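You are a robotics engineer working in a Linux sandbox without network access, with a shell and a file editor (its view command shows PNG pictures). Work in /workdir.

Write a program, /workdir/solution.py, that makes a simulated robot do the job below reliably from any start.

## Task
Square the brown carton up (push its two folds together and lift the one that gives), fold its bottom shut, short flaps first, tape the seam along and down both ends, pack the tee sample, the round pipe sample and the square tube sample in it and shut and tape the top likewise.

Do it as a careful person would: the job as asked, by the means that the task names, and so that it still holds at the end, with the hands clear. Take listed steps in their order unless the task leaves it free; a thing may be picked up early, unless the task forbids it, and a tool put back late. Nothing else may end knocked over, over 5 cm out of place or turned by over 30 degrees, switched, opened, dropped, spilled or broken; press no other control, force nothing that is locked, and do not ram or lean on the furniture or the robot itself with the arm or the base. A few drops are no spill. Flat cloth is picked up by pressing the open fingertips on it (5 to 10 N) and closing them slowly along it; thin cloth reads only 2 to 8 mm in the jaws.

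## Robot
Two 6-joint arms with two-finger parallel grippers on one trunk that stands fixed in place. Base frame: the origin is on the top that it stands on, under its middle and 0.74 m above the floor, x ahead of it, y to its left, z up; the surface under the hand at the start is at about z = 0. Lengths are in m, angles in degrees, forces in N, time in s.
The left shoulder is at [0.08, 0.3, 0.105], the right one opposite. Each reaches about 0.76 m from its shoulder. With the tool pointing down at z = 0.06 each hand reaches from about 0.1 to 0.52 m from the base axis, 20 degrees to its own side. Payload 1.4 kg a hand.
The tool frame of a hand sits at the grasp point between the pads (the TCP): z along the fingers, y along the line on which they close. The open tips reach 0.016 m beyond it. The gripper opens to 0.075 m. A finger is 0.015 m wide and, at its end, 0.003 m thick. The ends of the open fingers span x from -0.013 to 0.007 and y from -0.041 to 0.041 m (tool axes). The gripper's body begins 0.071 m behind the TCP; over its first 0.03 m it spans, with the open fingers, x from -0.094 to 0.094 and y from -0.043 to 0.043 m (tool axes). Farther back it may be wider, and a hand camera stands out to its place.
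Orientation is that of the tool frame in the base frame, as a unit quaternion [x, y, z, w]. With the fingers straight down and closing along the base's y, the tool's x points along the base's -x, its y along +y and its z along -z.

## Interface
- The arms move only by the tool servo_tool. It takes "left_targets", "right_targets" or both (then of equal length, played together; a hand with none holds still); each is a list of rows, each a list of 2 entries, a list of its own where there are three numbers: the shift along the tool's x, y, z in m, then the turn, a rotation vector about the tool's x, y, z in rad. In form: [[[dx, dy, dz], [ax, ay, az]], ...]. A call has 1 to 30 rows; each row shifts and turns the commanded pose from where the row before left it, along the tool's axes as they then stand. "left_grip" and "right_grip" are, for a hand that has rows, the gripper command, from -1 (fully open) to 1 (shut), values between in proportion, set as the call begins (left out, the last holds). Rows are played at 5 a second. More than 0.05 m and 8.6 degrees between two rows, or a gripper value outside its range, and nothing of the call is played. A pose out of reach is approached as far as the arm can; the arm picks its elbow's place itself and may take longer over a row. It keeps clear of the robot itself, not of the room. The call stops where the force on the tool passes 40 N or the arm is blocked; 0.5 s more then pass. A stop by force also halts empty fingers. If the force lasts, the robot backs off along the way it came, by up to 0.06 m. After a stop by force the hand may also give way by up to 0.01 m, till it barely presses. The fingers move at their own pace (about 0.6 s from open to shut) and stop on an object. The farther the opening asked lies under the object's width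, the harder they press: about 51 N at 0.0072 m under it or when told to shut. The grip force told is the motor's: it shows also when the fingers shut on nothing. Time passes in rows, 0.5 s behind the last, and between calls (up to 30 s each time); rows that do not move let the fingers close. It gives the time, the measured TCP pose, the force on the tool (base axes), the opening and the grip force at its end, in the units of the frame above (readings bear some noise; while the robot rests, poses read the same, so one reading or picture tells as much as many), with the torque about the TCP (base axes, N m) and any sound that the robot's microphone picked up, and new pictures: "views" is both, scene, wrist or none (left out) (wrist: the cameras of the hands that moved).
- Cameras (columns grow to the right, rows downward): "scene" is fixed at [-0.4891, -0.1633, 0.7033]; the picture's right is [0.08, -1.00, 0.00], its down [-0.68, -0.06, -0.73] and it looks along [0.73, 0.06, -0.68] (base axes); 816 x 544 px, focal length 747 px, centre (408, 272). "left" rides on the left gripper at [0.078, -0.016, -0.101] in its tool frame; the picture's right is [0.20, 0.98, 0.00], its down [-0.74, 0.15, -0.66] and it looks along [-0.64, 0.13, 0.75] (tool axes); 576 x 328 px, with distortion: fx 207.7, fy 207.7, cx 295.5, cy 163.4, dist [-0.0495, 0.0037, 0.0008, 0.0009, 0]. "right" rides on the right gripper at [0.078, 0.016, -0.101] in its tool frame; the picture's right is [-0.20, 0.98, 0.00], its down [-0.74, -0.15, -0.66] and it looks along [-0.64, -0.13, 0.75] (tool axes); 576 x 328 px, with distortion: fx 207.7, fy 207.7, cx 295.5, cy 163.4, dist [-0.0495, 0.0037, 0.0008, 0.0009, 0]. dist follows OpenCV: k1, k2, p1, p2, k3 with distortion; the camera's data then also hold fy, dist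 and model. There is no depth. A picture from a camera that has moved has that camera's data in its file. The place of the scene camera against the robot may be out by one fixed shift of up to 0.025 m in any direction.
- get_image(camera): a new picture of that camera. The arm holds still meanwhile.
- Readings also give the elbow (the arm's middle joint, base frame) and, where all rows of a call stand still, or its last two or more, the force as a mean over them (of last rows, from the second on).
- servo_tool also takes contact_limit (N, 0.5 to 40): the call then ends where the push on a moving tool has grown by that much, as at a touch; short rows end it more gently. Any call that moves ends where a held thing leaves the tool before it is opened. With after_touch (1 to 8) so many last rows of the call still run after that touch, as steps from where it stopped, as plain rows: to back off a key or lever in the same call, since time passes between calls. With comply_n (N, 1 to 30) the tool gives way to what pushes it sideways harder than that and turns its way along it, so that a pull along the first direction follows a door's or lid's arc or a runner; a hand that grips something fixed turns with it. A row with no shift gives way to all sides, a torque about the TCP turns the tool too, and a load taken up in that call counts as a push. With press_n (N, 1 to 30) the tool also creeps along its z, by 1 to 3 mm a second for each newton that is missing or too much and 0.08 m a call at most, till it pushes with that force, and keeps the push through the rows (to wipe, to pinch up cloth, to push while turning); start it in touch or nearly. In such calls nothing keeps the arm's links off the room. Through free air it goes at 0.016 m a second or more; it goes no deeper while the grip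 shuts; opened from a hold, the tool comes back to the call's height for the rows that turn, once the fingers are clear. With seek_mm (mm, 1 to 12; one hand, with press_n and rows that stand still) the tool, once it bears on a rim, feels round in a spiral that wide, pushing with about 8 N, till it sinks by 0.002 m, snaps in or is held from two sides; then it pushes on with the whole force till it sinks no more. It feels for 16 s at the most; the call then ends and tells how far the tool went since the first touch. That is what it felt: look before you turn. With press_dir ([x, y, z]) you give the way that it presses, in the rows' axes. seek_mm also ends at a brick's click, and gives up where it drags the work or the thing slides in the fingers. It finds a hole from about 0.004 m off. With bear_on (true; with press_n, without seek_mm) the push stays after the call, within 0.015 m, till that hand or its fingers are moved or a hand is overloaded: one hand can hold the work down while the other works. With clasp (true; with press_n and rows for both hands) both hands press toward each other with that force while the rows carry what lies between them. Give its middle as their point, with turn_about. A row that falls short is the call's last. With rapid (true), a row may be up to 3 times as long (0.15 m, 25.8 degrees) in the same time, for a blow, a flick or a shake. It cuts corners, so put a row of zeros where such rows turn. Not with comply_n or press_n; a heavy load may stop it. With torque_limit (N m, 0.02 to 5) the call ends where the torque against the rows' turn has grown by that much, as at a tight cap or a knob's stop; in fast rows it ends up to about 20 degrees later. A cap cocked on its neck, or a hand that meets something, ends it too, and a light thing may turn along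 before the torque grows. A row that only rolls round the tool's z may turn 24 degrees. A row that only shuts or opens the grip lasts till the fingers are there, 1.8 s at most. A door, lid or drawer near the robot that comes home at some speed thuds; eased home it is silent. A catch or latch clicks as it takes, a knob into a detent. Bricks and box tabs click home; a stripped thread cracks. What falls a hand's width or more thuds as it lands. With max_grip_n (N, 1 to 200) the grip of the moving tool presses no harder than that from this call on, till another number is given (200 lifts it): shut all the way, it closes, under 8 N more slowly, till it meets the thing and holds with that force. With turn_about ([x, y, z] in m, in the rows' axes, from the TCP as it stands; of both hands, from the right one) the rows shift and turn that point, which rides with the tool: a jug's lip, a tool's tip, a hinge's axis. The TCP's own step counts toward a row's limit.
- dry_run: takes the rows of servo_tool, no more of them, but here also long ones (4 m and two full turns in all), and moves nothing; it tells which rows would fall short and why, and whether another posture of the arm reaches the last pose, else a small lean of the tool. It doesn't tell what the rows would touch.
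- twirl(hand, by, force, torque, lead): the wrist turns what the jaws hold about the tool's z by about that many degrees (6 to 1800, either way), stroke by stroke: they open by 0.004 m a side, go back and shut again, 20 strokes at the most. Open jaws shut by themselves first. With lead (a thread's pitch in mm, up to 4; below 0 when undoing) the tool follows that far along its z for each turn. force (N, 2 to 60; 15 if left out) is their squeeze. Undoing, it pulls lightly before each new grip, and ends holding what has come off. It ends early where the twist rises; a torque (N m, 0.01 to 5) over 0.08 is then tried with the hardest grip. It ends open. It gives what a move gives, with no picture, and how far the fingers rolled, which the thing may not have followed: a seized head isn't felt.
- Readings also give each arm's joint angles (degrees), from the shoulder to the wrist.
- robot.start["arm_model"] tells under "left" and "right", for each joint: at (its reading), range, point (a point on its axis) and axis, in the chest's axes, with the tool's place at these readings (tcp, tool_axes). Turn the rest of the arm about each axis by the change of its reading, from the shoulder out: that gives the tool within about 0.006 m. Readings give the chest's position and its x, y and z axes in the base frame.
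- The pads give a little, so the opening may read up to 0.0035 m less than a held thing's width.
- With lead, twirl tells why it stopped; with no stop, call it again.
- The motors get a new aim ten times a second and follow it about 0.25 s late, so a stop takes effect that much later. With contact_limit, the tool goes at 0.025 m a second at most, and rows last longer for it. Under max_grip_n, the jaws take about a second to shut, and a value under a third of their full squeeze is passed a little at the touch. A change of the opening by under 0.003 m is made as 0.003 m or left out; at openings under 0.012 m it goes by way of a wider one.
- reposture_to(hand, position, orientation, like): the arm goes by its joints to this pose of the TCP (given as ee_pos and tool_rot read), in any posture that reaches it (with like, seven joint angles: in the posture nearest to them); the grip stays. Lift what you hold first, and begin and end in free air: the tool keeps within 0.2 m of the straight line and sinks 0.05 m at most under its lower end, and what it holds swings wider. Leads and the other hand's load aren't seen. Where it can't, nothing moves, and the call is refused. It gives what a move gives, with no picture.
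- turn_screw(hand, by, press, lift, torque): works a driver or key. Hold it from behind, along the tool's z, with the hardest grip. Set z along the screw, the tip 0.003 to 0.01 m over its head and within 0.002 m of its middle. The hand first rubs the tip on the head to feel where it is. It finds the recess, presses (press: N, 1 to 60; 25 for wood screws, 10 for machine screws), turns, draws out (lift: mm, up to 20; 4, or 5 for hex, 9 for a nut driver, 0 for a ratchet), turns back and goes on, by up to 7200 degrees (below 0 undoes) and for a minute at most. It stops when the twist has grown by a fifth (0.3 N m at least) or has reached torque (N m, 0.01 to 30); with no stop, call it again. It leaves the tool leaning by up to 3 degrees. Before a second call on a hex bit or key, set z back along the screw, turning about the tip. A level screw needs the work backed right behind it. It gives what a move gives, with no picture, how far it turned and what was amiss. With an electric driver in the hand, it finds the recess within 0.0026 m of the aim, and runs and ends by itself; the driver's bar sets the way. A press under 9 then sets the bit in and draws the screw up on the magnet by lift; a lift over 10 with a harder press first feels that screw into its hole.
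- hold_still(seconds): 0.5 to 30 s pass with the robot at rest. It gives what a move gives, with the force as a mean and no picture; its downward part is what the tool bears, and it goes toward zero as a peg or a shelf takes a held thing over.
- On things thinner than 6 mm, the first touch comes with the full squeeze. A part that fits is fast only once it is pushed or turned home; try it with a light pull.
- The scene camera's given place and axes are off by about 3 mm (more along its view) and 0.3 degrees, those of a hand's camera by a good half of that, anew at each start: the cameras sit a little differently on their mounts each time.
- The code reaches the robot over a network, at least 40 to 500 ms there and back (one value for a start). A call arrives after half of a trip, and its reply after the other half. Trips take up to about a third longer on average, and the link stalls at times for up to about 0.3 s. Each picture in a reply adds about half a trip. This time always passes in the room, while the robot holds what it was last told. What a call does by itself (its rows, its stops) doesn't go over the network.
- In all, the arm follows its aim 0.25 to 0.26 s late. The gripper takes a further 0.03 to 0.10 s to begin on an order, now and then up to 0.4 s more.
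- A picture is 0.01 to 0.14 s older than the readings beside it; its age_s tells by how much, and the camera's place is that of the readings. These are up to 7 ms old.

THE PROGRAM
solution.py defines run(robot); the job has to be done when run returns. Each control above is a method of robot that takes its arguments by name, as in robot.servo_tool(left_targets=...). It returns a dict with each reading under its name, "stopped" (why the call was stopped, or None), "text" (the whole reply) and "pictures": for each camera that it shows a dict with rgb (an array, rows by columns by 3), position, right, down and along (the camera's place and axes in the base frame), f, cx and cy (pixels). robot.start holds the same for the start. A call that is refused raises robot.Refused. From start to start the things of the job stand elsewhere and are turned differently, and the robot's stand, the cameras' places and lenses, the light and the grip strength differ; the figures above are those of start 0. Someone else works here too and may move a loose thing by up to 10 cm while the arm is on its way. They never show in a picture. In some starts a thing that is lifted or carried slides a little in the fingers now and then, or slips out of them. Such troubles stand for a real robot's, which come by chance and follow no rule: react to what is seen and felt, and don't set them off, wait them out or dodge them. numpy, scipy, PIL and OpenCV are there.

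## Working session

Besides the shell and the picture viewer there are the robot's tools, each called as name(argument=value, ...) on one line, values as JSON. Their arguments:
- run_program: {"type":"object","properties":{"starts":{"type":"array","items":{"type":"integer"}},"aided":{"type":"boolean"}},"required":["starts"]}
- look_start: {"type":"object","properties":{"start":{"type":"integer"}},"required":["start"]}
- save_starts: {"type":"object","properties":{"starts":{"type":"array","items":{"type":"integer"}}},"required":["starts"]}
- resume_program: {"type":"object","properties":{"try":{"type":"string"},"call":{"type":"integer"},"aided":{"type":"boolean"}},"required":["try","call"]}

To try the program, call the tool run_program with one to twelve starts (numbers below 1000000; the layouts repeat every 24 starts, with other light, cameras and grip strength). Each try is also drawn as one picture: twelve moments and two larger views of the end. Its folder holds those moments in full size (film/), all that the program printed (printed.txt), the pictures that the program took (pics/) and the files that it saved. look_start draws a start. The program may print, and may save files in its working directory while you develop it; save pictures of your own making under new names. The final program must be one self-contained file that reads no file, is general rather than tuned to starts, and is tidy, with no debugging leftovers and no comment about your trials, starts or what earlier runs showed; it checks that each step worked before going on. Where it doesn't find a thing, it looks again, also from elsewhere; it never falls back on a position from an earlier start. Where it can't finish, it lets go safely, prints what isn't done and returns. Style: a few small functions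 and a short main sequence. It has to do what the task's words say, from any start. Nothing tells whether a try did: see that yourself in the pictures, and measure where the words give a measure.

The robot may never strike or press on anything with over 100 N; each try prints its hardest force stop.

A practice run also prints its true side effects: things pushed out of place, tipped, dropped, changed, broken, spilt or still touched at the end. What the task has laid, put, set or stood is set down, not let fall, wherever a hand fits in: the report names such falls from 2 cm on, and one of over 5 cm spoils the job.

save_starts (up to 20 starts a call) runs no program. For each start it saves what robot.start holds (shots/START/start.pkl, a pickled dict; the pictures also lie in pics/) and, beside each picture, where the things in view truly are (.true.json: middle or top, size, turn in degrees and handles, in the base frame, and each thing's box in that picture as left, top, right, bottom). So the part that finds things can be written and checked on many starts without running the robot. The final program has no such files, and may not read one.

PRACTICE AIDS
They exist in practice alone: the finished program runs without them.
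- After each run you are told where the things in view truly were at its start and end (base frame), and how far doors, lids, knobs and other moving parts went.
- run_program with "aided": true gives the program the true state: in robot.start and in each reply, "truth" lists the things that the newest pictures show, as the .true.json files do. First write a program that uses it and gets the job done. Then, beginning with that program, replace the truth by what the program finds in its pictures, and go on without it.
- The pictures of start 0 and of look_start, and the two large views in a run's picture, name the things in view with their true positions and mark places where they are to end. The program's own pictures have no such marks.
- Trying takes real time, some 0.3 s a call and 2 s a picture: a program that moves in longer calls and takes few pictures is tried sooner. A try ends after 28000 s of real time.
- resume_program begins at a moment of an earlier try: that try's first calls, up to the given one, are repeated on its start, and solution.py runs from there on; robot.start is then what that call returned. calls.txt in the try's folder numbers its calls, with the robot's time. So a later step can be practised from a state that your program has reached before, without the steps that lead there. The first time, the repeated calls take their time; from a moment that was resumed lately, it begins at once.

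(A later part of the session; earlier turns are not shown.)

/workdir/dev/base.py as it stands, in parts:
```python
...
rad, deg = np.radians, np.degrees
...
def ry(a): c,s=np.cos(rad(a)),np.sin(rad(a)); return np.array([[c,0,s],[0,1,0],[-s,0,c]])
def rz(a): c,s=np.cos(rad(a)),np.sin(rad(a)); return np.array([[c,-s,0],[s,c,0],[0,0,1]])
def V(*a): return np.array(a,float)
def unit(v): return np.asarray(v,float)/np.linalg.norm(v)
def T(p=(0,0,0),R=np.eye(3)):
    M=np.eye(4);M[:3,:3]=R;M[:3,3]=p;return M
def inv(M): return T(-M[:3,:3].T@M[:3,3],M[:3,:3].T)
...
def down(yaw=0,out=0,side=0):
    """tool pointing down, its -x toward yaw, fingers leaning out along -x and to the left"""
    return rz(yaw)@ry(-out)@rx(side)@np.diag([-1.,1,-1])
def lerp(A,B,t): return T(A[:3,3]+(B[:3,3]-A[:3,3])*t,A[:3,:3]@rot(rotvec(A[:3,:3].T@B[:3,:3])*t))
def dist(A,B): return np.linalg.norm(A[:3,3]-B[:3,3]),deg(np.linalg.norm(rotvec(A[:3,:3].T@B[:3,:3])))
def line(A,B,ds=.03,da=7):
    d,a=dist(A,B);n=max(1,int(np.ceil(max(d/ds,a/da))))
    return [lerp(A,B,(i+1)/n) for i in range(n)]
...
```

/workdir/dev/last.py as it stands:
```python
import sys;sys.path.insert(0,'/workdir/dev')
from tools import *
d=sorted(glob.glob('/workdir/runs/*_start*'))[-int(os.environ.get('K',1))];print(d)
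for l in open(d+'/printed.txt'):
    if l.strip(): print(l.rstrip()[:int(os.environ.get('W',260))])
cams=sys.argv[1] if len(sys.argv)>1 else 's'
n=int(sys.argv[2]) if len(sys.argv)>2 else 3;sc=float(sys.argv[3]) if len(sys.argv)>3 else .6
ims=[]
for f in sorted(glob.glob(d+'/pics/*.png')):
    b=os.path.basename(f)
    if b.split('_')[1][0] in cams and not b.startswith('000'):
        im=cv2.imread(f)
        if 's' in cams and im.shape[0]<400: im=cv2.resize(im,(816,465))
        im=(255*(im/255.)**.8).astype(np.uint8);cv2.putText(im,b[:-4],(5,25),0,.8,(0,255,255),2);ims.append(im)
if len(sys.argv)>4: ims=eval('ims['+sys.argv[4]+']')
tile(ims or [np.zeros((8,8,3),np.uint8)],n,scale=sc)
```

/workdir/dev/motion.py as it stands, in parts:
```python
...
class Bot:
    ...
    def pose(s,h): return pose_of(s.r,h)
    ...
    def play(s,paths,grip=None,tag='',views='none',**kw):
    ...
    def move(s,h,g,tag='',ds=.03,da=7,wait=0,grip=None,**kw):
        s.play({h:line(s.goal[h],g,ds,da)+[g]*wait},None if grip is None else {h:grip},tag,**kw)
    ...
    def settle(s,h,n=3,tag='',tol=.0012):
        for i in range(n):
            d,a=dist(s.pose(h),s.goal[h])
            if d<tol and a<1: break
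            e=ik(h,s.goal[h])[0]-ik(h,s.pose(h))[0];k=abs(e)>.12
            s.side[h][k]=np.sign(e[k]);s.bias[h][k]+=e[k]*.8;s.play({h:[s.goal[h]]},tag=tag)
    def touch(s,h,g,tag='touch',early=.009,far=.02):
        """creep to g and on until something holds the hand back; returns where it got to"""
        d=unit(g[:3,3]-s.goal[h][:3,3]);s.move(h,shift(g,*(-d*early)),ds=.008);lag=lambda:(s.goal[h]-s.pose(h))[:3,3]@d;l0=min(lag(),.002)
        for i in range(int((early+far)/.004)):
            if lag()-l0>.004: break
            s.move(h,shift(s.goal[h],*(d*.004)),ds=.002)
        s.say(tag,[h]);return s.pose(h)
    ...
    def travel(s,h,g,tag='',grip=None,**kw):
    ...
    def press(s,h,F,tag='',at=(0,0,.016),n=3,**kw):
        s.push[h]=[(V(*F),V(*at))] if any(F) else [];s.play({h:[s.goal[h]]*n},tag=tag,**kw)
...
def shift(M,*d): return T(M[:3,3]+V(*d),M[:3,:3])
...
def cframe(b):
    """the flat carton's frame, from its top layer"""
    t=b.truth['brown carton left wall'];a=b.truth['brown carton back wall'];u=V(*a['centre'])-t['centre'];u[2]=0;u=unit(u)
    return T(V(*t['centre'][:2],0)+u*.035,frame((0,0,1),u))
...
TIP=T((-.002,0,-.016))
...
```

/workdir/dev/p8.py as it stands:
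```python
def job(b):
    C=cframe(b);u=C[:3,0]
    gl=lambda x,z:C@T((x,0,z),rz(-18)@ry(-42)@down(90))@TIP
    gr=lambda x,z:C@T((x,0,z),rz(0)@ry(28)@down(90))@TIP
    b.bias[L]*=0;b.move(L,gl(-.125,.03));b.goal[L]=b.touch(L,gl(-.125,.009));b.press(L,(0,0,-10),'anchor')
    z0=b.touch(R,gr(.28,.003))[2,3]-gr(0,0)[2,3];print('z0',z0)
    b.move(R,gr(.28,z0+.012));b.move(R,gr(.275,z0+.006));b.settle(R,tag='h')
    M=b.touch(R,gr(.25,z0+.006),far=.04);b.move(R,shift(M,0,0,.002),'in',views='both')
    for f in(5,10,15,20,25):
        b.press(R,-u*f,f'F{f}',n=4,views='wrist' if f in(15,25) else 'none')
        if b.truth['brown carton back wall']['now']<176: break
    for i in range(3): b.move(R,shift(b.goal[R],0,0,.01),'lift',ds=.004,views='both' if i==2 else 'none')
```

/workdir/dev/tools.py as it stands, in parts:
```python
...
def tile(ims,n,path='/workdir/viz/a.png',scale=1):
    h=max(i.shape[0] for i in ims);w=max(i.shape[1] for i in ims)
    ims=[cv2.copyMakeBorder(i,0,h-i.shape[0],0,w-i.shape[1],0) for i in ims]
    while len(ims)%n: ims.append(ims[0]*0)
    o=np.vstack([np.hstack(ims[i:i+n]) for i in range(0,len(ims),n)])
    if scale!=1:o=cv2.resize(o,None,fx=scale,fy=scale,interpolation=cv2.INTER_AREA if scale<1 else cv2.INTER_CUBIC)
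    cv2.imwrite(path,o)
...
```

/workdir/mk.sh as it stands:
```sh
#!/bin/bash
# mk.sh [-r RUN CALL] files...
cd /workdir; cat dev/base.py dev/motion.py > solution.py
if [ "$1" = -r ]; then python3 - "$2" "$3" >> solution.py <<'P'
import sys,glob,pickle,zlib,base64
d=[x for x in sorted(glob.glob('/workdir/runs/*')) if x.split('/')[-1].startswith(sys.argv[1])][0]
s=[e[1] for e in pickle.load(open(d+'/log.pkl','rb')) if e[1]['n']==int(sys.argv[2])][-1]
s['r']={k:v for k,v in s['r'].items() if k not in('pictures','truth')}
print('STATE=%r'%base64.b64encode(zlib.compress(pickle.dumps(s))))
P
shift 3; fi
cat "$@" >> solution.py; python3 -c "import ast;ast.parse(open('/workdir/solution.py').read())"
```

resume_program(try="019_start15", call=39, aided=true)

```text
start 15: the program ran to its end; ended at 97 s after 31 calls; force stops 0; side effects: lab carton is still touched; lab carton right is still touched; lab carton back is still touched; lab carton back bottom is still touched; lab carton does not stay where it was left; picture: runs/020_start15/film.png
truly, at the start (base frame, m): tee sample middle [0.76, -0.236, 0.018], turned 112.0 degrees; brown carton inside top [0.137, -0.212, 0.079], turned -45.0 degrees; round pipe sample middle [0.609, -0.534, 0.019], turned 117.0 degrees; square tube sample middle [0.749, -0.355, 0.015], turned -9.0 degrees; brown carton back top flap middle [0.338, -0.224, 0.011], turned to 0.0 degrees (shut 90.0, open 0.0); brown carton back wall middle [0.275, -0.287, 0.011], turned to 178.0 degrees (shut 90.0, open 0.0); red tape gun middle [0.471, -0.48, 0.029], turned 50.0 degrees; brown carton back bottom flap middle [0.212, -0.35, 0.011], turned to 0.0 degrees (shut 90.0, open 0.0); leaflet middle [0.512, -0.06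, 0.133], turned -39.0 degrees; brown carton front top flap middle [0.232, -0.118, 0.002], turned to 0.0 degrees (shut 90.0, open 0.0); brown carton left top flap middle [0.205, -0.096, 0.008], turned to 0.0 degrees (shut 90.0, open 0.0); brown carton left wall middle [0.144, -0.156, 0.008], turned to 2.0 degrees (shut 90.0, open 0.0); brown carton front bottom flap middle [0.106, -0.243, 0.002], turned to 0.0 degrees (shut 90.0, open 0.0); brown carton left bottom flap middle [0.084, -0.216, 0.008], turned to 0.0 degrees (shut 90.0, open 0.0)
truly, at the end (base frame, m): tee sample middle [0.76, -0.236, 0.018], turned 112.0 degrees; brown carton inside top [0.112, -0.064, 0.086], turned -62.0 degrees; round pipe sample middle [0.609, -0.534, 0.019], turned 117.0 degrees; square tube sample middle [0.749, -0.355, 0.015], turned -9.0 degrees; brown carton left wall middle [0.137, -0.016, 0.02], turned to 7.0 degrees (shut 90.0, open 0.0); brown carton right wall middle [0.239, -0.211, 0.032], turned to 7.0 degrees (shut 90.0, open 0.0); brown carton left bottom flap middle [0.062, -0.056, 0.02], turned to 0.0 degrees (shut 90.0, open 0.0); brown carton back wall middle [0.222, -0.179, 0.042], turned to 173.0 degrees (shut 90.0, open 0.0); brown carton right bottom flap middle [0.164, -0.251, 0.03], turned to -2.7 degrees (shut 90.0, open 0.0); brown carton left top flap middle [0.212, 0.023, 0.02], turned to 0.4 degrees (shut 90.0, open 0.0); brown carton front bottom flap middle [0.075, -0.09, 0.01], turned to 0.1 degrees (shut 90.0, open 0.0); brown carton back top flap middle [0.301, -0.137, 0.042], turned to 0.4 degrees (shut 90.0, open 0.0); brown carton back bottom flap middle [0.144, -0.22, 0.04], turned to 3.5 degrees (shut 90.0, open 0.0); brown carton front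 top flap middle [0.233, -0.007, 0.01], turned to 0.1 degrees (shut 90.0, open 0.0); red tape gun middle [0.471, -0.48, 0.029], turned 50.0 degrees; leaflet middle [0.52, -0.085, 0.133], turned -36.0 degrees
truly, parts that move: brown carton back top flap turns from 90 (shut) to 0 (open) degrees: 0 at the start, 0 to 0.5 on the way, 0.4 at the end; brown carton back wall turns from 90 (shut) to 0 (open) degrees: 178 at the start, 169.8 to 178 on the way, 173 at the end; brown carton back bottom flap turns from 90 (shut) to 0 (open) degrees: 0 at the start, 0 to 3.6 on the way, 3.5 at the end; brown carton front top flap turns from 90 (shut) to 0 (open) degrees: 0 at the start, 0 to 0.1 on the way, 0.1 at the end; brown carton left top flap turns from 90 (shut) to 0 (open) degrees: 0 at the start, 0 to 0.4 on the way, 0.4 at the end; brown carton left wall turns from 90 (shut) to 0 (open) degrees: 2 at the start, 2 to 10.2 on the way, 7 at the end; brown carton front bottom flap turns from 90 (shut) to 0 (open) degrees: 0 at the start, 0 to 0.1 on the way, 0.1 at the end; brown carton left bottom flap turns from 90 (shut) to 0 (open) degrees: 0 at the start, 0 to 0 on the way, 0 at the end
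```

```bash
cd /workdir; python3 dev/last.py r 3 1
```

```text
/workdir/runs/020_start15
#44 touch t64 |l p(114,39,20) e(0,-2,2) a(0,-1,0) F(0,3,6) g0 W2.0 B0/?/0/0 T0/?/0/0
#45 anchor t66 |l p(112,41,17) e(-3,2,-3) a(1,0,0) F(2,-1,11) g0 W2.0 B0/?/0/0 T0/?/0/0
#51 touch t73 |r p(317,-333,15) e(1,-3,9) a(0,-1,0) F(1,-2,9) g0 W2.0 B0/?/0/0 T0/?/0/0
z0 0.0006728385142571684
#54 h t76 |r p(313,-325,18) e(-1,0,-3) a(0,0,0) F(1,0,-5) g0 W2.0 B0/?/0/0 T0/?/0/0
#55 h t77 |r p(314,-326,21) e(0,0,0) a(0,0,0) F(0,1,-5) g0 W2.0 B0/?/0/0 T0/?/0/0
#62 touch t86 |r p(301,-297,20) e(6,-6,-1) a(-1,-2,0) F(8,-5,0) g0 W2.0 B0/?/0/0 T0/?/0/0
#63 in t87 |r p(302,-300,21) e(2,-3,0) a(0,-1,0) F(0,1,-4) g0 W2.0 B0/-0/0/0 T0/?/0/0
#64 F5 t89 |r p(301,-297,23) e(0,0,2) a(0,0,0) F(2,-1,-3) g0 W2.0 B0/-0/0/0 T0/?/0/0
#65 F10 t90 |r p(298,-294,25) e(-3,3,4) a(1,1,0) F(6,-6,-3) g0 W2.2 B0/-0/0/0 T0/?/0/0
#66 F15 t92 |r p(291,-289,30) e(-10,8,9) a(3,3,0) F(7,-9,-2) g0 W4.0 B0/-0/0/0 T0/?/0/0
#67 F20 t93 |r p(285,-282,35) e(-16,15,14) a(5,4,-1) F(9,-13,-1) g0 W6.5 B0/-0/0/0 T0/?/0/0
#68 lift t95 |r p(279,-281,44) e(-22,16,13) a(5,6,-1) F(7,-12,-4) g0 W10.1 B0/-0/0/0 T0/?/0/0
#69 lift t96 |r p(277,-280,52) e(-24,17,11) a(5,6,-1) F(5,-12,-5) g0 W10.2 B0/-2/0/3 T0/?/0/0
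#70 lift t97 |r p(281,-278,63) e(-20,19,11) a(6,5,-1) F(6,-11,-4) g0 W7.0 B0/-3/0/4 T0/?/0/0
END call 70
```

```bash
cd /workdir
cd dev; cat > t.py <<'E'
from tools import *
d='/workdir/runs/020_start15/pics/';F=sorted(glob.glob(d+'*.png'));print([os.path.basename(f) for f in F])
g=lambda im:(255*(im/255.)**.7).astype(np.uint8)
s=cv2.imread([f for f in F if 'scene' in f][-1])[200:420,250:580];r=cv2.imread([f for f in F if 'right' in f][-1])
tile([g(cv2.resize(s,None,fx=2.2,fy=2.2,interpolation=cv2.INTER_CUBIC)),g(cv2.resize(r,None,fx=1.3,fy=1.3))],2)
E
python3 t.py
```

```text
['083_right.png', '083_scene.png', '086_right.png', '091_right.png', '091_scene.png']
```

View /workdir/viz/a.png

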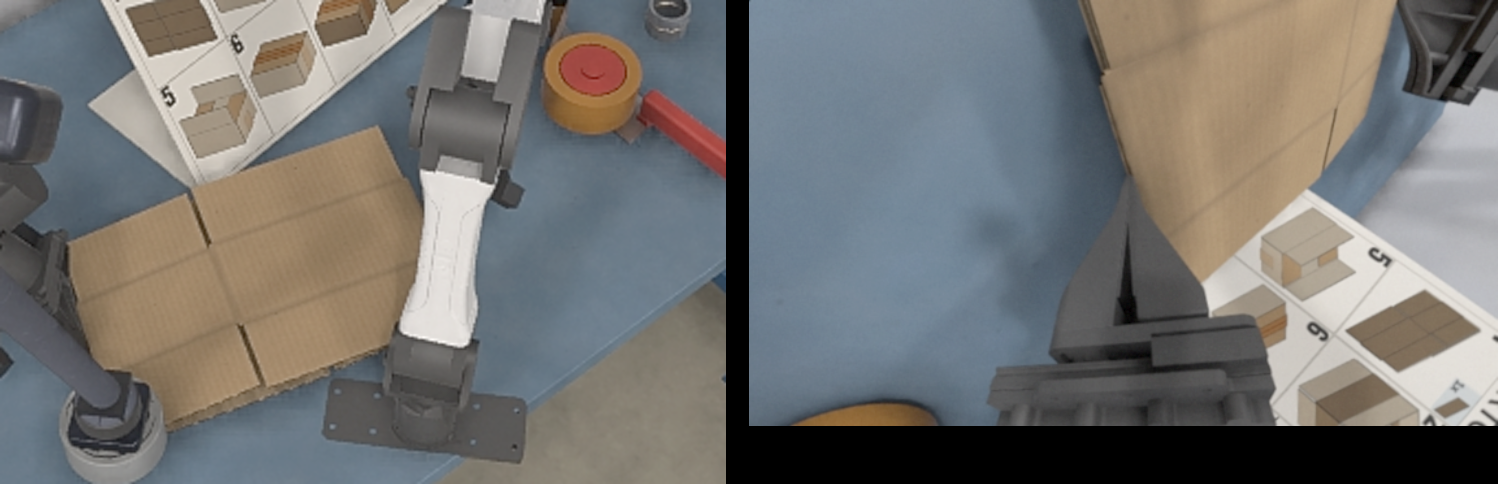

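```bash
cd /workdir
cat > dev/p9.py <<'E'
def drag(b,G):
    K={L:T((-.06,.02,.01),ry(-15)@down(90))@TIP,R:T((.10,.03,.013),ry(8)@down(90))@TIP}
    C=cframe(b)
    for h in K: b.travel(h,shift(C@K[h],0,0,.04),grip=1)
    C=cframe(b)
    for h in K: b.goal[h]=b.touch(h,C@K[h]);b.press(h,(0,0,-4))
    for i in range(2):
        C=cframe(b);n=int(max(dist(C,G)[0]/.012,dist(C,G)[1]/3))+1
        b.play({h:[lerp(C,G,(k+1)/n)@inv(C)@b.goal[h] for k in range(n)] for h in K},tag='drag')
        if 'MOCK' in globals(): break
    b.push={L:[],R:[]};b.play({h:line(b.pose(h),shift(b.pose(h),0,0,.04)) for h in K},tag='up')
def fold(th): return V(.11+.15*np.cos(rad(th)),0,.004+.15*np.sin(rad(th)))
def job(b):
    G=T((.205,-.105,0),rz(-60))
    drag(b,G)
    C=G if 'MOCK' in globals() else cframe(b);u=C[:3,0]
    gl=lambda x,z:C@T((x,0,z),rz(-18)@ry(-38)@down(90))@TIP
    gr=lambda x,z,t=28:C@T((x,0,z),ry(t)@down(90))@TIP
    b.travel(R,gr(.28,.04));b.travel(L,gl(-.125,.04))
    b.goal[L]=b.touch(L,gl(-.125,.006));b.press(L,(0,0,-14),'anchor')
    z0=b.touch(R,gr(.28,.002))[2,3]-gr(0,0)[2,3];print('z0',z0)
    b.move(R,gr(.275,z0+.006));b.settle(R)
    M=b.touch(R,gr(.25,z0+.006),far=.04);b.move(R,shift(M,0,0,.001),'in')
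    b.press(L,u*8+V(0,0,-14));M=b.goal[R];A=V(-.11,0,.004)
    for th,f in((2,8),(8,14),(14,18),(20,16),(28,12),(38,9),(50,6),(62,4),(76,3),(90,3)):
        d=C[:3,:3]@(fold(th)-fold(2));b.push[R]=[(-f*(C[:3,:3]@unit(fold(th)-A)),V(0,0,.016))]
        b.move(R,T(M[:3,3]+d,C[:3,:3]@ry(28-th*.4)@down(90)),f'th{th}',ds=.008,wait=1,views='both' if th in(38,90) else 'none')
    b.push[R]=[];g=b.goal[R];b.move(R,shift(g,*(u*.06)),'rel',ds=.01,wait=5,views='scene');b.move(R,b.goal[R],'wait',wait=25)
E
./mk.sh dev/p9.py; time python3 dev/mock.py 12
```

```text
z0 -0.00010352789798521479
END call 62
real	0m1.285s
user	0m0.943s
sys	0m0.452s
```

```bash
cd /workdir; ls; ls dev runs
```

```text
dev
mk.sh
pics
runs
shots
solution.py
start0
viz
dev:
base.py
col.pkl
fitcol.py
fitcol2.py
kin.py
last.py
mock.py
mont.py
motion.py
p1.py
p2.py
p3.py
p4.py
p5.py
p6.py
p7.py
p8.py
p9.py
t.py
tools.py

runs:
003_start1
004_start0
005_start0
006_start0
007_start22
008_start22
009_start22
010_start22
011_start22
012_start22
013_start22
014_start22
014_start46
015_start15
016_start15
017_start15
018_start15
019_start15
020_start15
```

```bash
cd /workdir; cat dev/base.py; cat dev/motion.py; cat dev/p9.py; cat mk.sh
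```

```text
import numpy as np, cv2, pickle, time
from scipy.spatial.transform import Rotation as Rot
np.set_printoptions(precision=4, suppress=True, linewidth=200)
rad, deg = np.radians, np.degrees
def rx(a): c,s=np.cos(rad(a)),np.sin(rad(a)); return np.array([[1,0,0],[0,c,-s],[0,s,c]])
def ry(a): c,s=np.cos(rad(a)),np.sin(rad(a)); return np.array([[c,0,s],[0,1,0],[-s,0,c]])
def rz(a): c,s=np.cos(rad(a)),np.sin(rad(a)); return np.array([[c,-s,0],[s,c,0],[0,0,1]])
def V(*a): return np.array(a,float)
def unit(v): return np.asarray(v,float)/np.linalg.norm(v)
def T(p=(0,0,0),R=np.eye(3)):
    M=np.eye(4);M[:3,:3]=R;M[:3,3]=p;return M
def inv(M): return T(-M[:3,:3].T@M[:3,3],M[:3,:3].T)
def rotvec(R): return Rot.from_matrix(R).as_rotvec()
def rot(v): return Rot.from_rotvec(v).as_matrix()
def xf(M,P): return np.asarray(P,float)@M[:3,:3].T+M[:3,3]
BASE={'left':V(.06,.3,.105),'right':V(.06,-.3,.105)}
SIGN={'left':V(-1,1,1,1,-1,-1),'right':V(1,1,1,1,1,1)}
LO={'left':V(-173,-88,2,-88,-88,-118),'right':V(-148,-88,2,-88,-88,-118)}
HI={'left':V(148,118,175,88,88,118),'right':V(173,118,175,88,88,118)}
R0=np.array([[0,0,1.],[0,1,0],[-1,0,0]])
UP,FORE,BEND=.264,np.hypot(.245,.06),deg(np.arctan2(.06,.245))
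def qread(h,a): return (V(a[0],a[1],a[3],a[4],a[5]-90,a[6]))*SIGN[h]
def chain(h,q):
    A=rz(q[0]);s=BASE[h]+A@V(.02,0,0)
    e=s+A@ry(q[1])@V(0,0,UP);w=e+A@ry(q[1]+q[2]-BEND)@V(0,0,FORE)
    B=A@ry(q[1]+q[2]+q[3]-90);c=w+B@V(.074,0,0)
    R=B@rz(-q[4])@rx(q[5])@R0
    return T(c+R@V(.044,0,.1663),R),(s,e,w,c)
def fk(h,q): return chain(h,q)[0]
def ik(h,M):
    R=M[:3,:3];c=M[:3,3]-R@V(.044,0,.1663)-BASE[h]
    q1=deg(np.arctan2(c[1],c[0]));L=rz(-q1)@R@R0.T;z=L[:,0]
    q5=-deg(np.arcsin(np.clip(z[1],-1,1)));pitch=deg(np.arctan2(-z[2],z[0]))
    if pitch<-120: pitch+=360
    X=rz(q5)@ry(-pitch)@L;q6=deg(np.arctan2(X[2,1],X[1,1]))
    r=np.hypot(c[0],c[1])-.02-.074*np.cos(rad(pitch));hh=c[2]+.074*np.sin(rad(pitch))
    d=np.hypot(r,hh);cs=(d*d-UP*UP-FORE*FORE)/(2*UP*FORE)
    g=np.arccos(np.clip(cs,-1,1))
    q2=deg(np.arctan2(r,hh)-np.arctan2(FORE*np.sin(g),UP+FORE*np.cos(g)));q3=deg(g)+BEND
    q=V(q1,q2,q3,pitch+90-q2-q3,q5,q6)
    m=min((q-LO[h]).min(),(HI[h]-q).min(),(UP+FORE-d)*1000)
    return q,m
def down(yaw=0,out=0,side=0):
    """tool pointing down, its -x toward yaw, fingers leaning out along -x and to the left"""
    return rz(yaw)@ry(-out)@rx(side)@np.diag([-1.,1,-1])
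def lerp(A,B,t): return T(A[:3,3]+(B[:3,3]-A[:3,3])*t,A[:3,:3]@rot(rotvec(A[:3,:3].T@B[:3,:3])*t))
def dist(A,B): return np.linalg.norm(A[:3,3]-B[:3,3]),deg(np.linalg.norm(rotvec(A[:3,:3].T@B[:3,:3])))
def line(A,B,ds=.03,da=7):
    d,a=dist(A,B);n=max(1,int(np.ceil(max(d/ds,a/da))))
    return [lerp(A,B,(i+1)/n) for i in range(n)]
def rows_of(A,path):
    out=[]
    for B in path:
        D=inv(A)@B;out.append([D[:3,3].tolist(),rotvec(D[:3,:3]).tolist()]);A=B
    return out
def pose_of(r,h): return T(r[h+'_ee_pos'],Rot.from_quat(r[h+'_tool_rot']).as_matrix())
def project(pic,P):
    P=np.atleast_2d(P)-pic['position'];x=P@pic['right'];y=P@pic['down'];z=P@pic['along']
    x=x/z;y=y/z
    if 'dist' in pic:
        k1,k2,p1,p2,k3=pic['dist'];r=x*x+y*y;f=1+k1*r+k2*r*r+k3*r**3
        x,y=x*f+2*p1*x*y+p2*(r+2*x*x),y*f+p1*(r+2*y*y)+2*p2*x*y
    return np.stack([pic['f']*x+pic['cx'],pic.get('fy',pic['f'])*y+pic['cy']],-1)
def rays(pic,uv):
    uv=np.atleast_2d(np.asarray(uv,float));K=np.array([[pic['f'],0,pic['cx']],[0,pic.get('fy',pic['f']),pic['cy']],[0,0,1.]])
    n=cv2.undistortPoints(uv.reshape(-1,1,2),K,np.asarray(pic.get('dist',np.zeros(5)),float)).reshape(-1,2)
    return n[:,:1]*pic['right']+n[:,1:]*pic['down']+pic['along']
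def on_plane(pic,uv,z=0):
    d=rays(pic,uv);return pic['position']+d*((z-pic['position'][2])/d[:,2:])
def jac(h,q):
    M=fk(h,q);J=np.zeros((6,6))
    for i in range(6):
        d=np.zeros(6);d[i]=.01;N=fk(h,q+d)
        J[:3,i]=(N[:3,3]-M[:3,3])/rad(.01);J[3:,i]=rotvec(N[:3,:3]@M[:3,:3].T)/rad(.01)
    return J
def jline(h,A,B,ds=.04,da=7.5):
    a,b=ik(h,A)[0],ik(h,B)[0]
    P=[fk(h,a+(b-a)*t) for t in np.linspace(0,1,21)]
    n=int(np.ceil(max(max(dist(P[i],P[i+1])[0]/ds,dist(P[i],P[i+1])[1]/da) for i in range(20))*20))+1
    return [fk(h,a+(b-a)*(i+1)/n) for i in range(n)]
def seg(P,A,B):
    d=B-A;t=np.clip((P-A)@d/max(d@d,1e-9),0,1);return np.linalg.norm(P-A-t[...,None]*d,axis=-1)
def balls(h,q,gap=.075):
    """centres and radii of balls that fill the hand (9), the wrist (2) and the arm"""
    M,(s,e,w,c)=chain(h,q);g=gap/2;k=.016 if h=='right' else -.016
    S=np.array([[0,g,.002,.013],[0,-g,.002,.013],[.08,k,-.11,.024],[-.06,.025,-.074,.035],[-.06,-.025,-.074,.035],[-.018,g+.005,-.04,.026],[-.018,-g-.005,-.04,.026],[-.044,0,-.14,.04],[.03,0,-.1,.02]])
    P=np.vstack([xf(M,S[:,:3]),c,w,[e+(w-e)*t for t in np.arange(0,1,.17)],[s+(e-s)*t for t in(.4,.7)]])
    return P,np.r_[S[:,3],.042,.042,[.035]*8],(s,e)
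def selfclear(h,q,gap=.075):
    P,r,(s,e)=balls(h,q,gap);B=BASE[h]*(1,1,0);O=B*(1,-1,0)
    return min((seg(P[:9],B,B+(0,0,.081))-.065-r[:9]).min(),(seg(P[:9],s,e)-.039-r[:9]).min(),(seg(P,V(0,0,0),V(0,0,.055))-.048-r).min(),(seg(P,V(0,0,.1),V(-.195,0,.6))-.02-r).min(),(seg(P,O,O+(0,0,.2))-.065-r).min())
def apart(ql,qr,gl=.075,gr=.075):
    P,r,_=balls('left',ql,gl);Q,t,_=balls('right',qr,gr)
    return (np.linalg.norm(P[:,None]-Q,axis=-1)-r[:,None]-t).min()
def box(M,lo,hi):
    """convex obstacle: outward normals and offsets"""
    N=np.vstack([np.eye(3),-np.eye(3)])@M[:3,:3].T;return N,np.r_[hi,-np.asarray(lo)]+N@M[:3,3]
def tent(M):
    N=np.array([[1,0,0],[-1,0,0],[0,0,1],[0,-.94,.342],[0,.94,.342]])@M[:3,:3].T;return N,V(.21,.21,.265,.093,.093)+N@M[:3,3]
def outside(P,r,obs): return min([((P@N.T-d).max(1)-r).min() for N,d in obs],default=1)
class Abort(Exception): pass
L,R='left','right'
SLACK=V(.42,.45,.9,.95,.75,.85);STIFF=V(80,80,80,10,10,10)
class Bot:
    def __init__(s,robot,state=None):
        s.robot=robot;s.r=robot.start;s.log=[];s.truth={};s.n=0;s.quiet=False
        s.cmd={h:pose_of(s.r,h) for h in BASE};s.goal={h:m.copy() for h,m in s.cmd.items()}
        s.side={h:np.zeros(6) for h in BASE};s.bias={h:np.zeros(6) for h in BASE};s.world={};s.mem={};s.push={h:[] for h in BASE}
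        if state: s.__dict__.update(state)
        s.note(s.r)
    def state(s): return pickle.loads(pickle.dumps({k:getattr(s,k) for k in('cmd','goal','side','bias','truth','n','world','mem','push','r')}))
    def note(s,r):
        s.truth_now={t['name']:t for t in r.get('truth',[]) or []};s.truth.update(s.truth_now)
    def pose(s,h): return pose_of(s.r,h)
    def gap(s,h): return s.r[h+'_finger_gap']
    def force(s,h): return np.array(s.r.get(h+'_mean force',s.r[h+'_wrist_force']))
    def aims(s,h,path):
        q=ik(h,s.goal[h])[0];out=[]
        for M in path:
            n,m=ik(h,M)
            if m<0: raise Abort(f'out of reach {h} {m:.1f} {n.round(0)}')
            s.side[h]=np.clip(s.side[h]+(n-q)/.2,-1,1);q=n
            tau=sum((jac(h,q).T@np.r_[F,np.cross(M[:3,:3]@p,F)] for F,p in s.push[h]),np.zeros(6))
            out.append(fk(h,np.clip(q+SLACK*s.side[h]+s.bias[h]+deg(tau/STIFF),LO[h],HI[h])))
        s.goal[h]=path[-1];return out
    def play(s,paths,grip=None,tag='',views='none',**kw):
        n=max(len(p) for p in paths.values())
        for h,p in paths.items():
            c=min(selfclear(h,ik(h,M)[0],s.gap(h)) for M in p)
            if c<.003: print('! self',h,tag,round(c,3))
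        A={h:s.aims(h,list(p)+[p[-1]]*(n-len(p))) for h,p in paths.items()}
        F={h:[s.cmd[h]] for h in A}
        for i in range(n):
            k=max(len(line(F[h][-1],A[h][i],.048,8.3)) for h in A)
            for h in A: a=F[h][-1];F[h]+=[lerp(a,A[h][i],(j+1)/k) for j in range(k)]
        n=len(F[h])-1
        for i in range(0,n,30):
            a={h+'_targets':rows_of(F[h][i],F[h][i+1:i+31]) for h in F}
            if grip and i==0: a.update({h+'_grip':g for h,g in grip.items()})
            s.r=r=s.robot.servo_tool(views=views if i+30>=n else 'none',**a,**kw);s.note(r);s.n+=1
            for h in F: s.cmd[h]=F[h][min(i+30,n)]
            msg=[l for l in r['text'].split('\n') if 'out of reach' in l or 'stopped' in l or 'sound' in l or 'heard' in l]
            if msg: print('   >>',[l[:40]+'..'+l[-110:] if len(l)>160 else l for l in msg])
            if r['stopped'] or 'approached as far' in r['text']: s.log.append((tag,s.state()));raise Abort('stop '+tag)
        s.log.append((tag,s.state()))
        s.say(tag,paths)
    def say(s,tag,hs):
        if tag and not s.quiet: print(f'#{s.n} {tag} t{s.r["time"]:.0f}',*[f'|{h[0]} p{I(s.pose(h)[:3,3]*1000)} e{I((s.pose(h)-s.goal[h])[:3,3]*1000)} a{I(deg(rotvec(s.pose(h)[:3,:3]@s.goal[h][:3,:3].T)))} F{I(s.force(h))} g{s.gap(h)*1000:.0f}' for h in hs],carton_state(s))
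    def move(s,h,g,tag='',ds=.03,da=7,wait=0,grip=None,**kw):
        s.play({h:line(s.goal[h],g,ds,da)+[g]*wait},None if grip is None else {h:grip},tag,**kw)
    def swing(s,h,g,tag='',wait=0,grip=None,**kw):
        s.play({h:jline(h,s.goal[h],g)+[g]*wait},None if grip is None else {h:grip},tag,**kw)
    def grip(s,h,g,tag='',**kw): s.play({h:[s.goal[h]]*4},{h:g},tag,**kw)
    def settle(s,h,n=3,tag='',tol=.0012):
        for i in range(n):
            d,a=dist(s.pose(h),s.goal[h])
            if d<tol and a<1: break
            e=ik(h,s.goal[h])[0]-ik(h,s.pose(h))[0];k=abs(e)>.12
            s.side[h][k]=np.sign(e[k]);s.bias[h][k]+=e[k]*.8;s.play({h:[s.goal[h]]},tag=tag)
    def touch(s,h,g,tag='touch',early=.009,far=.02):
        """creep to g and on until something holds the hand back; returns where it got to"""
        d=unit(g[:3,3]-s.goal[h][:3,3]);s.move(h,shift(g,*(-d*early)),ds=.008);lag=lambda:(s.goal[h]-s.pose(h))[:3,3]@d;l0=min(lag(),.002)
        for i in range(int((early+far)/.004)):
            if lag()-l0>.004: break
            s.move(h,shift(s.goal[h],*(d*.004)),ds=.002)
        s.say(tag,[h]);return s.pose(h)
    def room(s,h,q,skip=()):
        o=R if h==L else L;P,r,_=balls(h,q,s.gap(h));Q,t,_=balls(o,ik(o,s.goal[o])[0],s.gap(o))
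        if s.mem.get('load'+h) is not None: X=s.mem['load'+h];P=np.vstack([P,xf(fk(h,q),X[:,:3])]);r=np.r_[r,X[:,3]]
        return min(selfclear(h,q,s.gap(h))+.01,outside(P,r,[v for k,v in s.world.items() if k not in skip]),(P[:,2]-r).min()+.005,(np.linalg.norm(P[:,None]-Q,axis=-1)-r[:,None]-t).min())
    def travel(s,h,g,tag='',grip=None,**kw):
        a=ik(h,s.goal[h])[0];z,m=ik(h,g);rng=np.random.default_rng(0)
        if m<0: raise Abort(f'out of reach {h} {tag} {m:.1f} {z.round(0)}')
        ra,rz_=s.room(h,a),s.room(h,z);pa,pz=s.goal[h][:3,3],g[:3,3]
        def ok(u,v,need):
            n=int(abs(u-v).max()/4)+2
            for t in rng.permutation(n):
                q=u+(v-u)*t/(n-1);M=fk(h,q);p=M[:3,3]
                if abs(ik(h,M)[0]-q).max()>1 or s.room(h,q)<min(need,ra-.002+.2*np.linalg.norm(p-pa),rz_-.002+.2*np.linalg.norm(p-pz)): return False
            return True
        way=[z] if ok(a,z,.03) else None
        for i in range(600):
            if way: break
            need=.03-.02*i/600;w=.3+i/150;k=1+i%2
            via=[np.clip(a+(z-a)*t+rng.normal(size=6)*V(8,15,15,20,15,15)*w+V(0,-10,-5,0,0,0)*w,LO[h]+4,HI[h]-4) for t in((rng.uniform(),) if k==1 else(.1,.9))]
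            if all(s.room(h,q)>need for q in via) and all(ok(u,v,need) for u,v in zip([a]+via,via+[z])): way=via+[z]
        if not way: raise Abort(f'no way {h} {tag} {ra:.3f} {rz_:.3f}')
        if rz_<.005: print('! tight',h,tag,round(rz_,3))
        P=[]
        for q in way: P+=jline(h,P[-1] if P else s.goal[h],fk(h,q))
        s.play({h:P},None if grip is None else {h:grip},tag,**kw)
    def press(s,h,F,tag='',at=(0,0,.016),n=3,**kw):
        s.push[h]=[(V(*F),V(*at))] if any(F) else [];s.play({h:[s.goal[h]]*n},tag=tag,**kw)
    def look(s,cam='scene'):
        r=s.robot.get_image(camera=cam);s.note(r);s.n+=1;s.log.append(('look',s.state(),r));return r['pictures'][cam]
    def save(s):
        pickle.dump(s.log,open('log.pkl','wb'));print('END call',s.n);print('\n'+' '*2500)
def shift(M,*d): return T(M[:3,3]+V(*d),M[:3,:3])
def frame(z,x):
    z=unit(z);x=unit(np.asarray(x,float)-z*(z@np.asarray(x,float)));return np.stack([x,np.cross(z,x),z],1)
def I(v): return '('+','.join(str(int(round(x))) for x in v)+')'
def carton_state(b):
    N=b.truth_now;g=lambda n:(f"{N['brown carton '+n]['now']:.0f}" if 'brown carton '+n in N else '?')
    w=[N['brown carton '+k+' wall']['now'] if k!='back' else 180-N['brown carton back wall']['now'] for k in('left','right','back') if 'brown carton '+k+' wall' in N]
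    o=f'W{w[0]:.1f}' if w else 'W?'
    for e in('bottom','top'): o+=' '+e[0].upper()+'/'.join(g(f'{w} {e} flap') for w in('left','right','front','back'))
    t=N.get('brown carton')
    if t: o+=f" C{I(V(*t['centre'])*1000)}y{t['yaw']:.0f}t{t['tilt']}"
    return o
def run(robot):
    import base64,zlib
    b=Bot(robot,pickle.loads(zlib.decompress(base64.b64decode(STATE))) if 'STATE' in globals() else None)
    try: see_world(b);job(b)
    except (Abort,robot.Refused) as e: print('ABORT',e)
    except Exception:
        import traceback;print(traceback.format_exc())
    b.save()
def cframe(b):
    """the flat carton's frame, from its top layer"""
    t=b.truth['brown carton left wall'];a=b.truth['brown carton back wall'];u=V(*a['centre'])-t['centre'];u[2]=0;u=unit(u)
    return T(V(*t['centre'][:2],0)+u*.035,frame((0,0,1),u))
def yaw_of(M): return deg(np.arctan2(M[1,0],M[0,0]))
TIP=T((-.002,0,-.016))
def thing(b,n): t=b.truth[n];return T((*t['centre'][:2],0),rz(t['yaw']))
def see_world(b):
    if 'leaflet' in b.truth: b.world['leaflet']=tent(thing(b,'leaflet'))
    if 'red tape gun' in b.truth and b.mem.get('loadright') is None: b.world['gun']=box(thing(b,'red tape gun'),(-.154,-.063,0),(.154,.063,.058))
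def drag(b,G):
    K={L:T((-.06,.02,.01),ry(-15)@down(90))@TIP,R:T((.10,.03,.013),ry(8)@down(90))@TIP}
    C=cframe(b)
    for h in K: b.travel(h,shift(C@K[h],0,0,.04),grip=1)
    C=cframe(b)
    for h in K: b.goal[h]=b.touch(h,C@K[h]);b.press(h,(0,0,-4))
    for i in range(2):
        C=cframe(b);n=int(max(dist(C,G)[0]/.012,dist(C,G)[1]/3))+1
        b.play({h:[lerp(C,G,(k+1)/n)@inv(C)@b.goal[h] for k in range(n)] for h in K},tag='drag')
        if 'MOCK' in globals(): break
    b.push={L:[],R:[]};b.play({h:line(b.pose(h),shift(b.pose(h),0,0,.04)) for h in K},tag='up')
def fold(th): return V(.11+.15*np.cos(rad(th)),0,.004+.15*np.sin(rad(th)))
def job(b):
    G=T((.205,-.105,0),rz(-60))
    drag(b,G)
    C=G if 'MOCK' in globals() else cframe(b);u=C[:3,0]
    gl=lambda x,z:C@T((x,0,z),rz(-18)@ry(-38)@down(90))@TIP
    gr=lambda x,z,t=28:C@T((x,0,z),ry(t)@down(90))@TIP
    b.travel(R,gr(.28,.04));b.travel(L,gl(-.125,.04))
    b.goal[L]=b.touch(L,gl(-.125,.006));b.press(L,(0,0,-14),'anchor')
    z0=b.touch(R,gr(.28,.002))[2,3]-gr(0,0)[2,3];print('z0',z0)
    b.move(R,gr(.275,z0+.006));b.settle(R)
    M=b.touch(R,gr(.25,z0+.006),far=.04);b.move(R,shift(M,0,0,.001),'in')
    b.press(L,u*8+V(0,0,-14));M=b.goal[R];A=V(-.11,0,.004)
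    for th,f in((2,8),(8,14),(14,18),(20,16),(28,12),(38,9),(50,6),(62,4),(76,3),(90,3)):
        d=C[:3,:3]@(fold(th)-fold(2));b.push[R]=[(-f*(C[:3,:3]@unit(fold(th)-A)),V(0,0,.016))]
        b.move(R,T(M[:3,3]+d,C[:3,:3]@ry(28-th*.4)@down(90)),f'th{th}',ds=.008,wait=1,views='both' if th in(38,90) else 'none')
    b.push[R]=[];g=b.goal[R];b.move(R,shift(g,*(u*.06)),'rel',ds=.01,wait=5,views='scene');b.move(R,b.goal[R],'wait',wait=25)
#!/bin/bash
# mk.sh [-r RUN CALL] files...
cd /workdir; cat dev/base.py dev/motion.py > solution.py
if [ "$1" = -r ]; then python3 - "$2" "$3" >> solution.py <<'P'
import sys,glob,pickle,zlib,base64
d=[x for x in sorted(glob.glob('/workdir/runs/*')) if x.split('/')[-1].startswith(sys.argv[1])][0]
s=[e[1] for e in pickle.load(open(d+'/log.pkl','rb')) if e[1]['n']==int(sys.argv[2])][-1]
s['r']={k:v for k,v in s['r'].items() if k not in('pictures','truth')}
print('STATE=%r'%base64.b64encode(zlib.compress(pickle.dumps(s))))
P
shift 3; fi
cat "$@" >> solution.py; python3 -c "import ast;ast.parse(open('/workdir/solution.py').read())"
```

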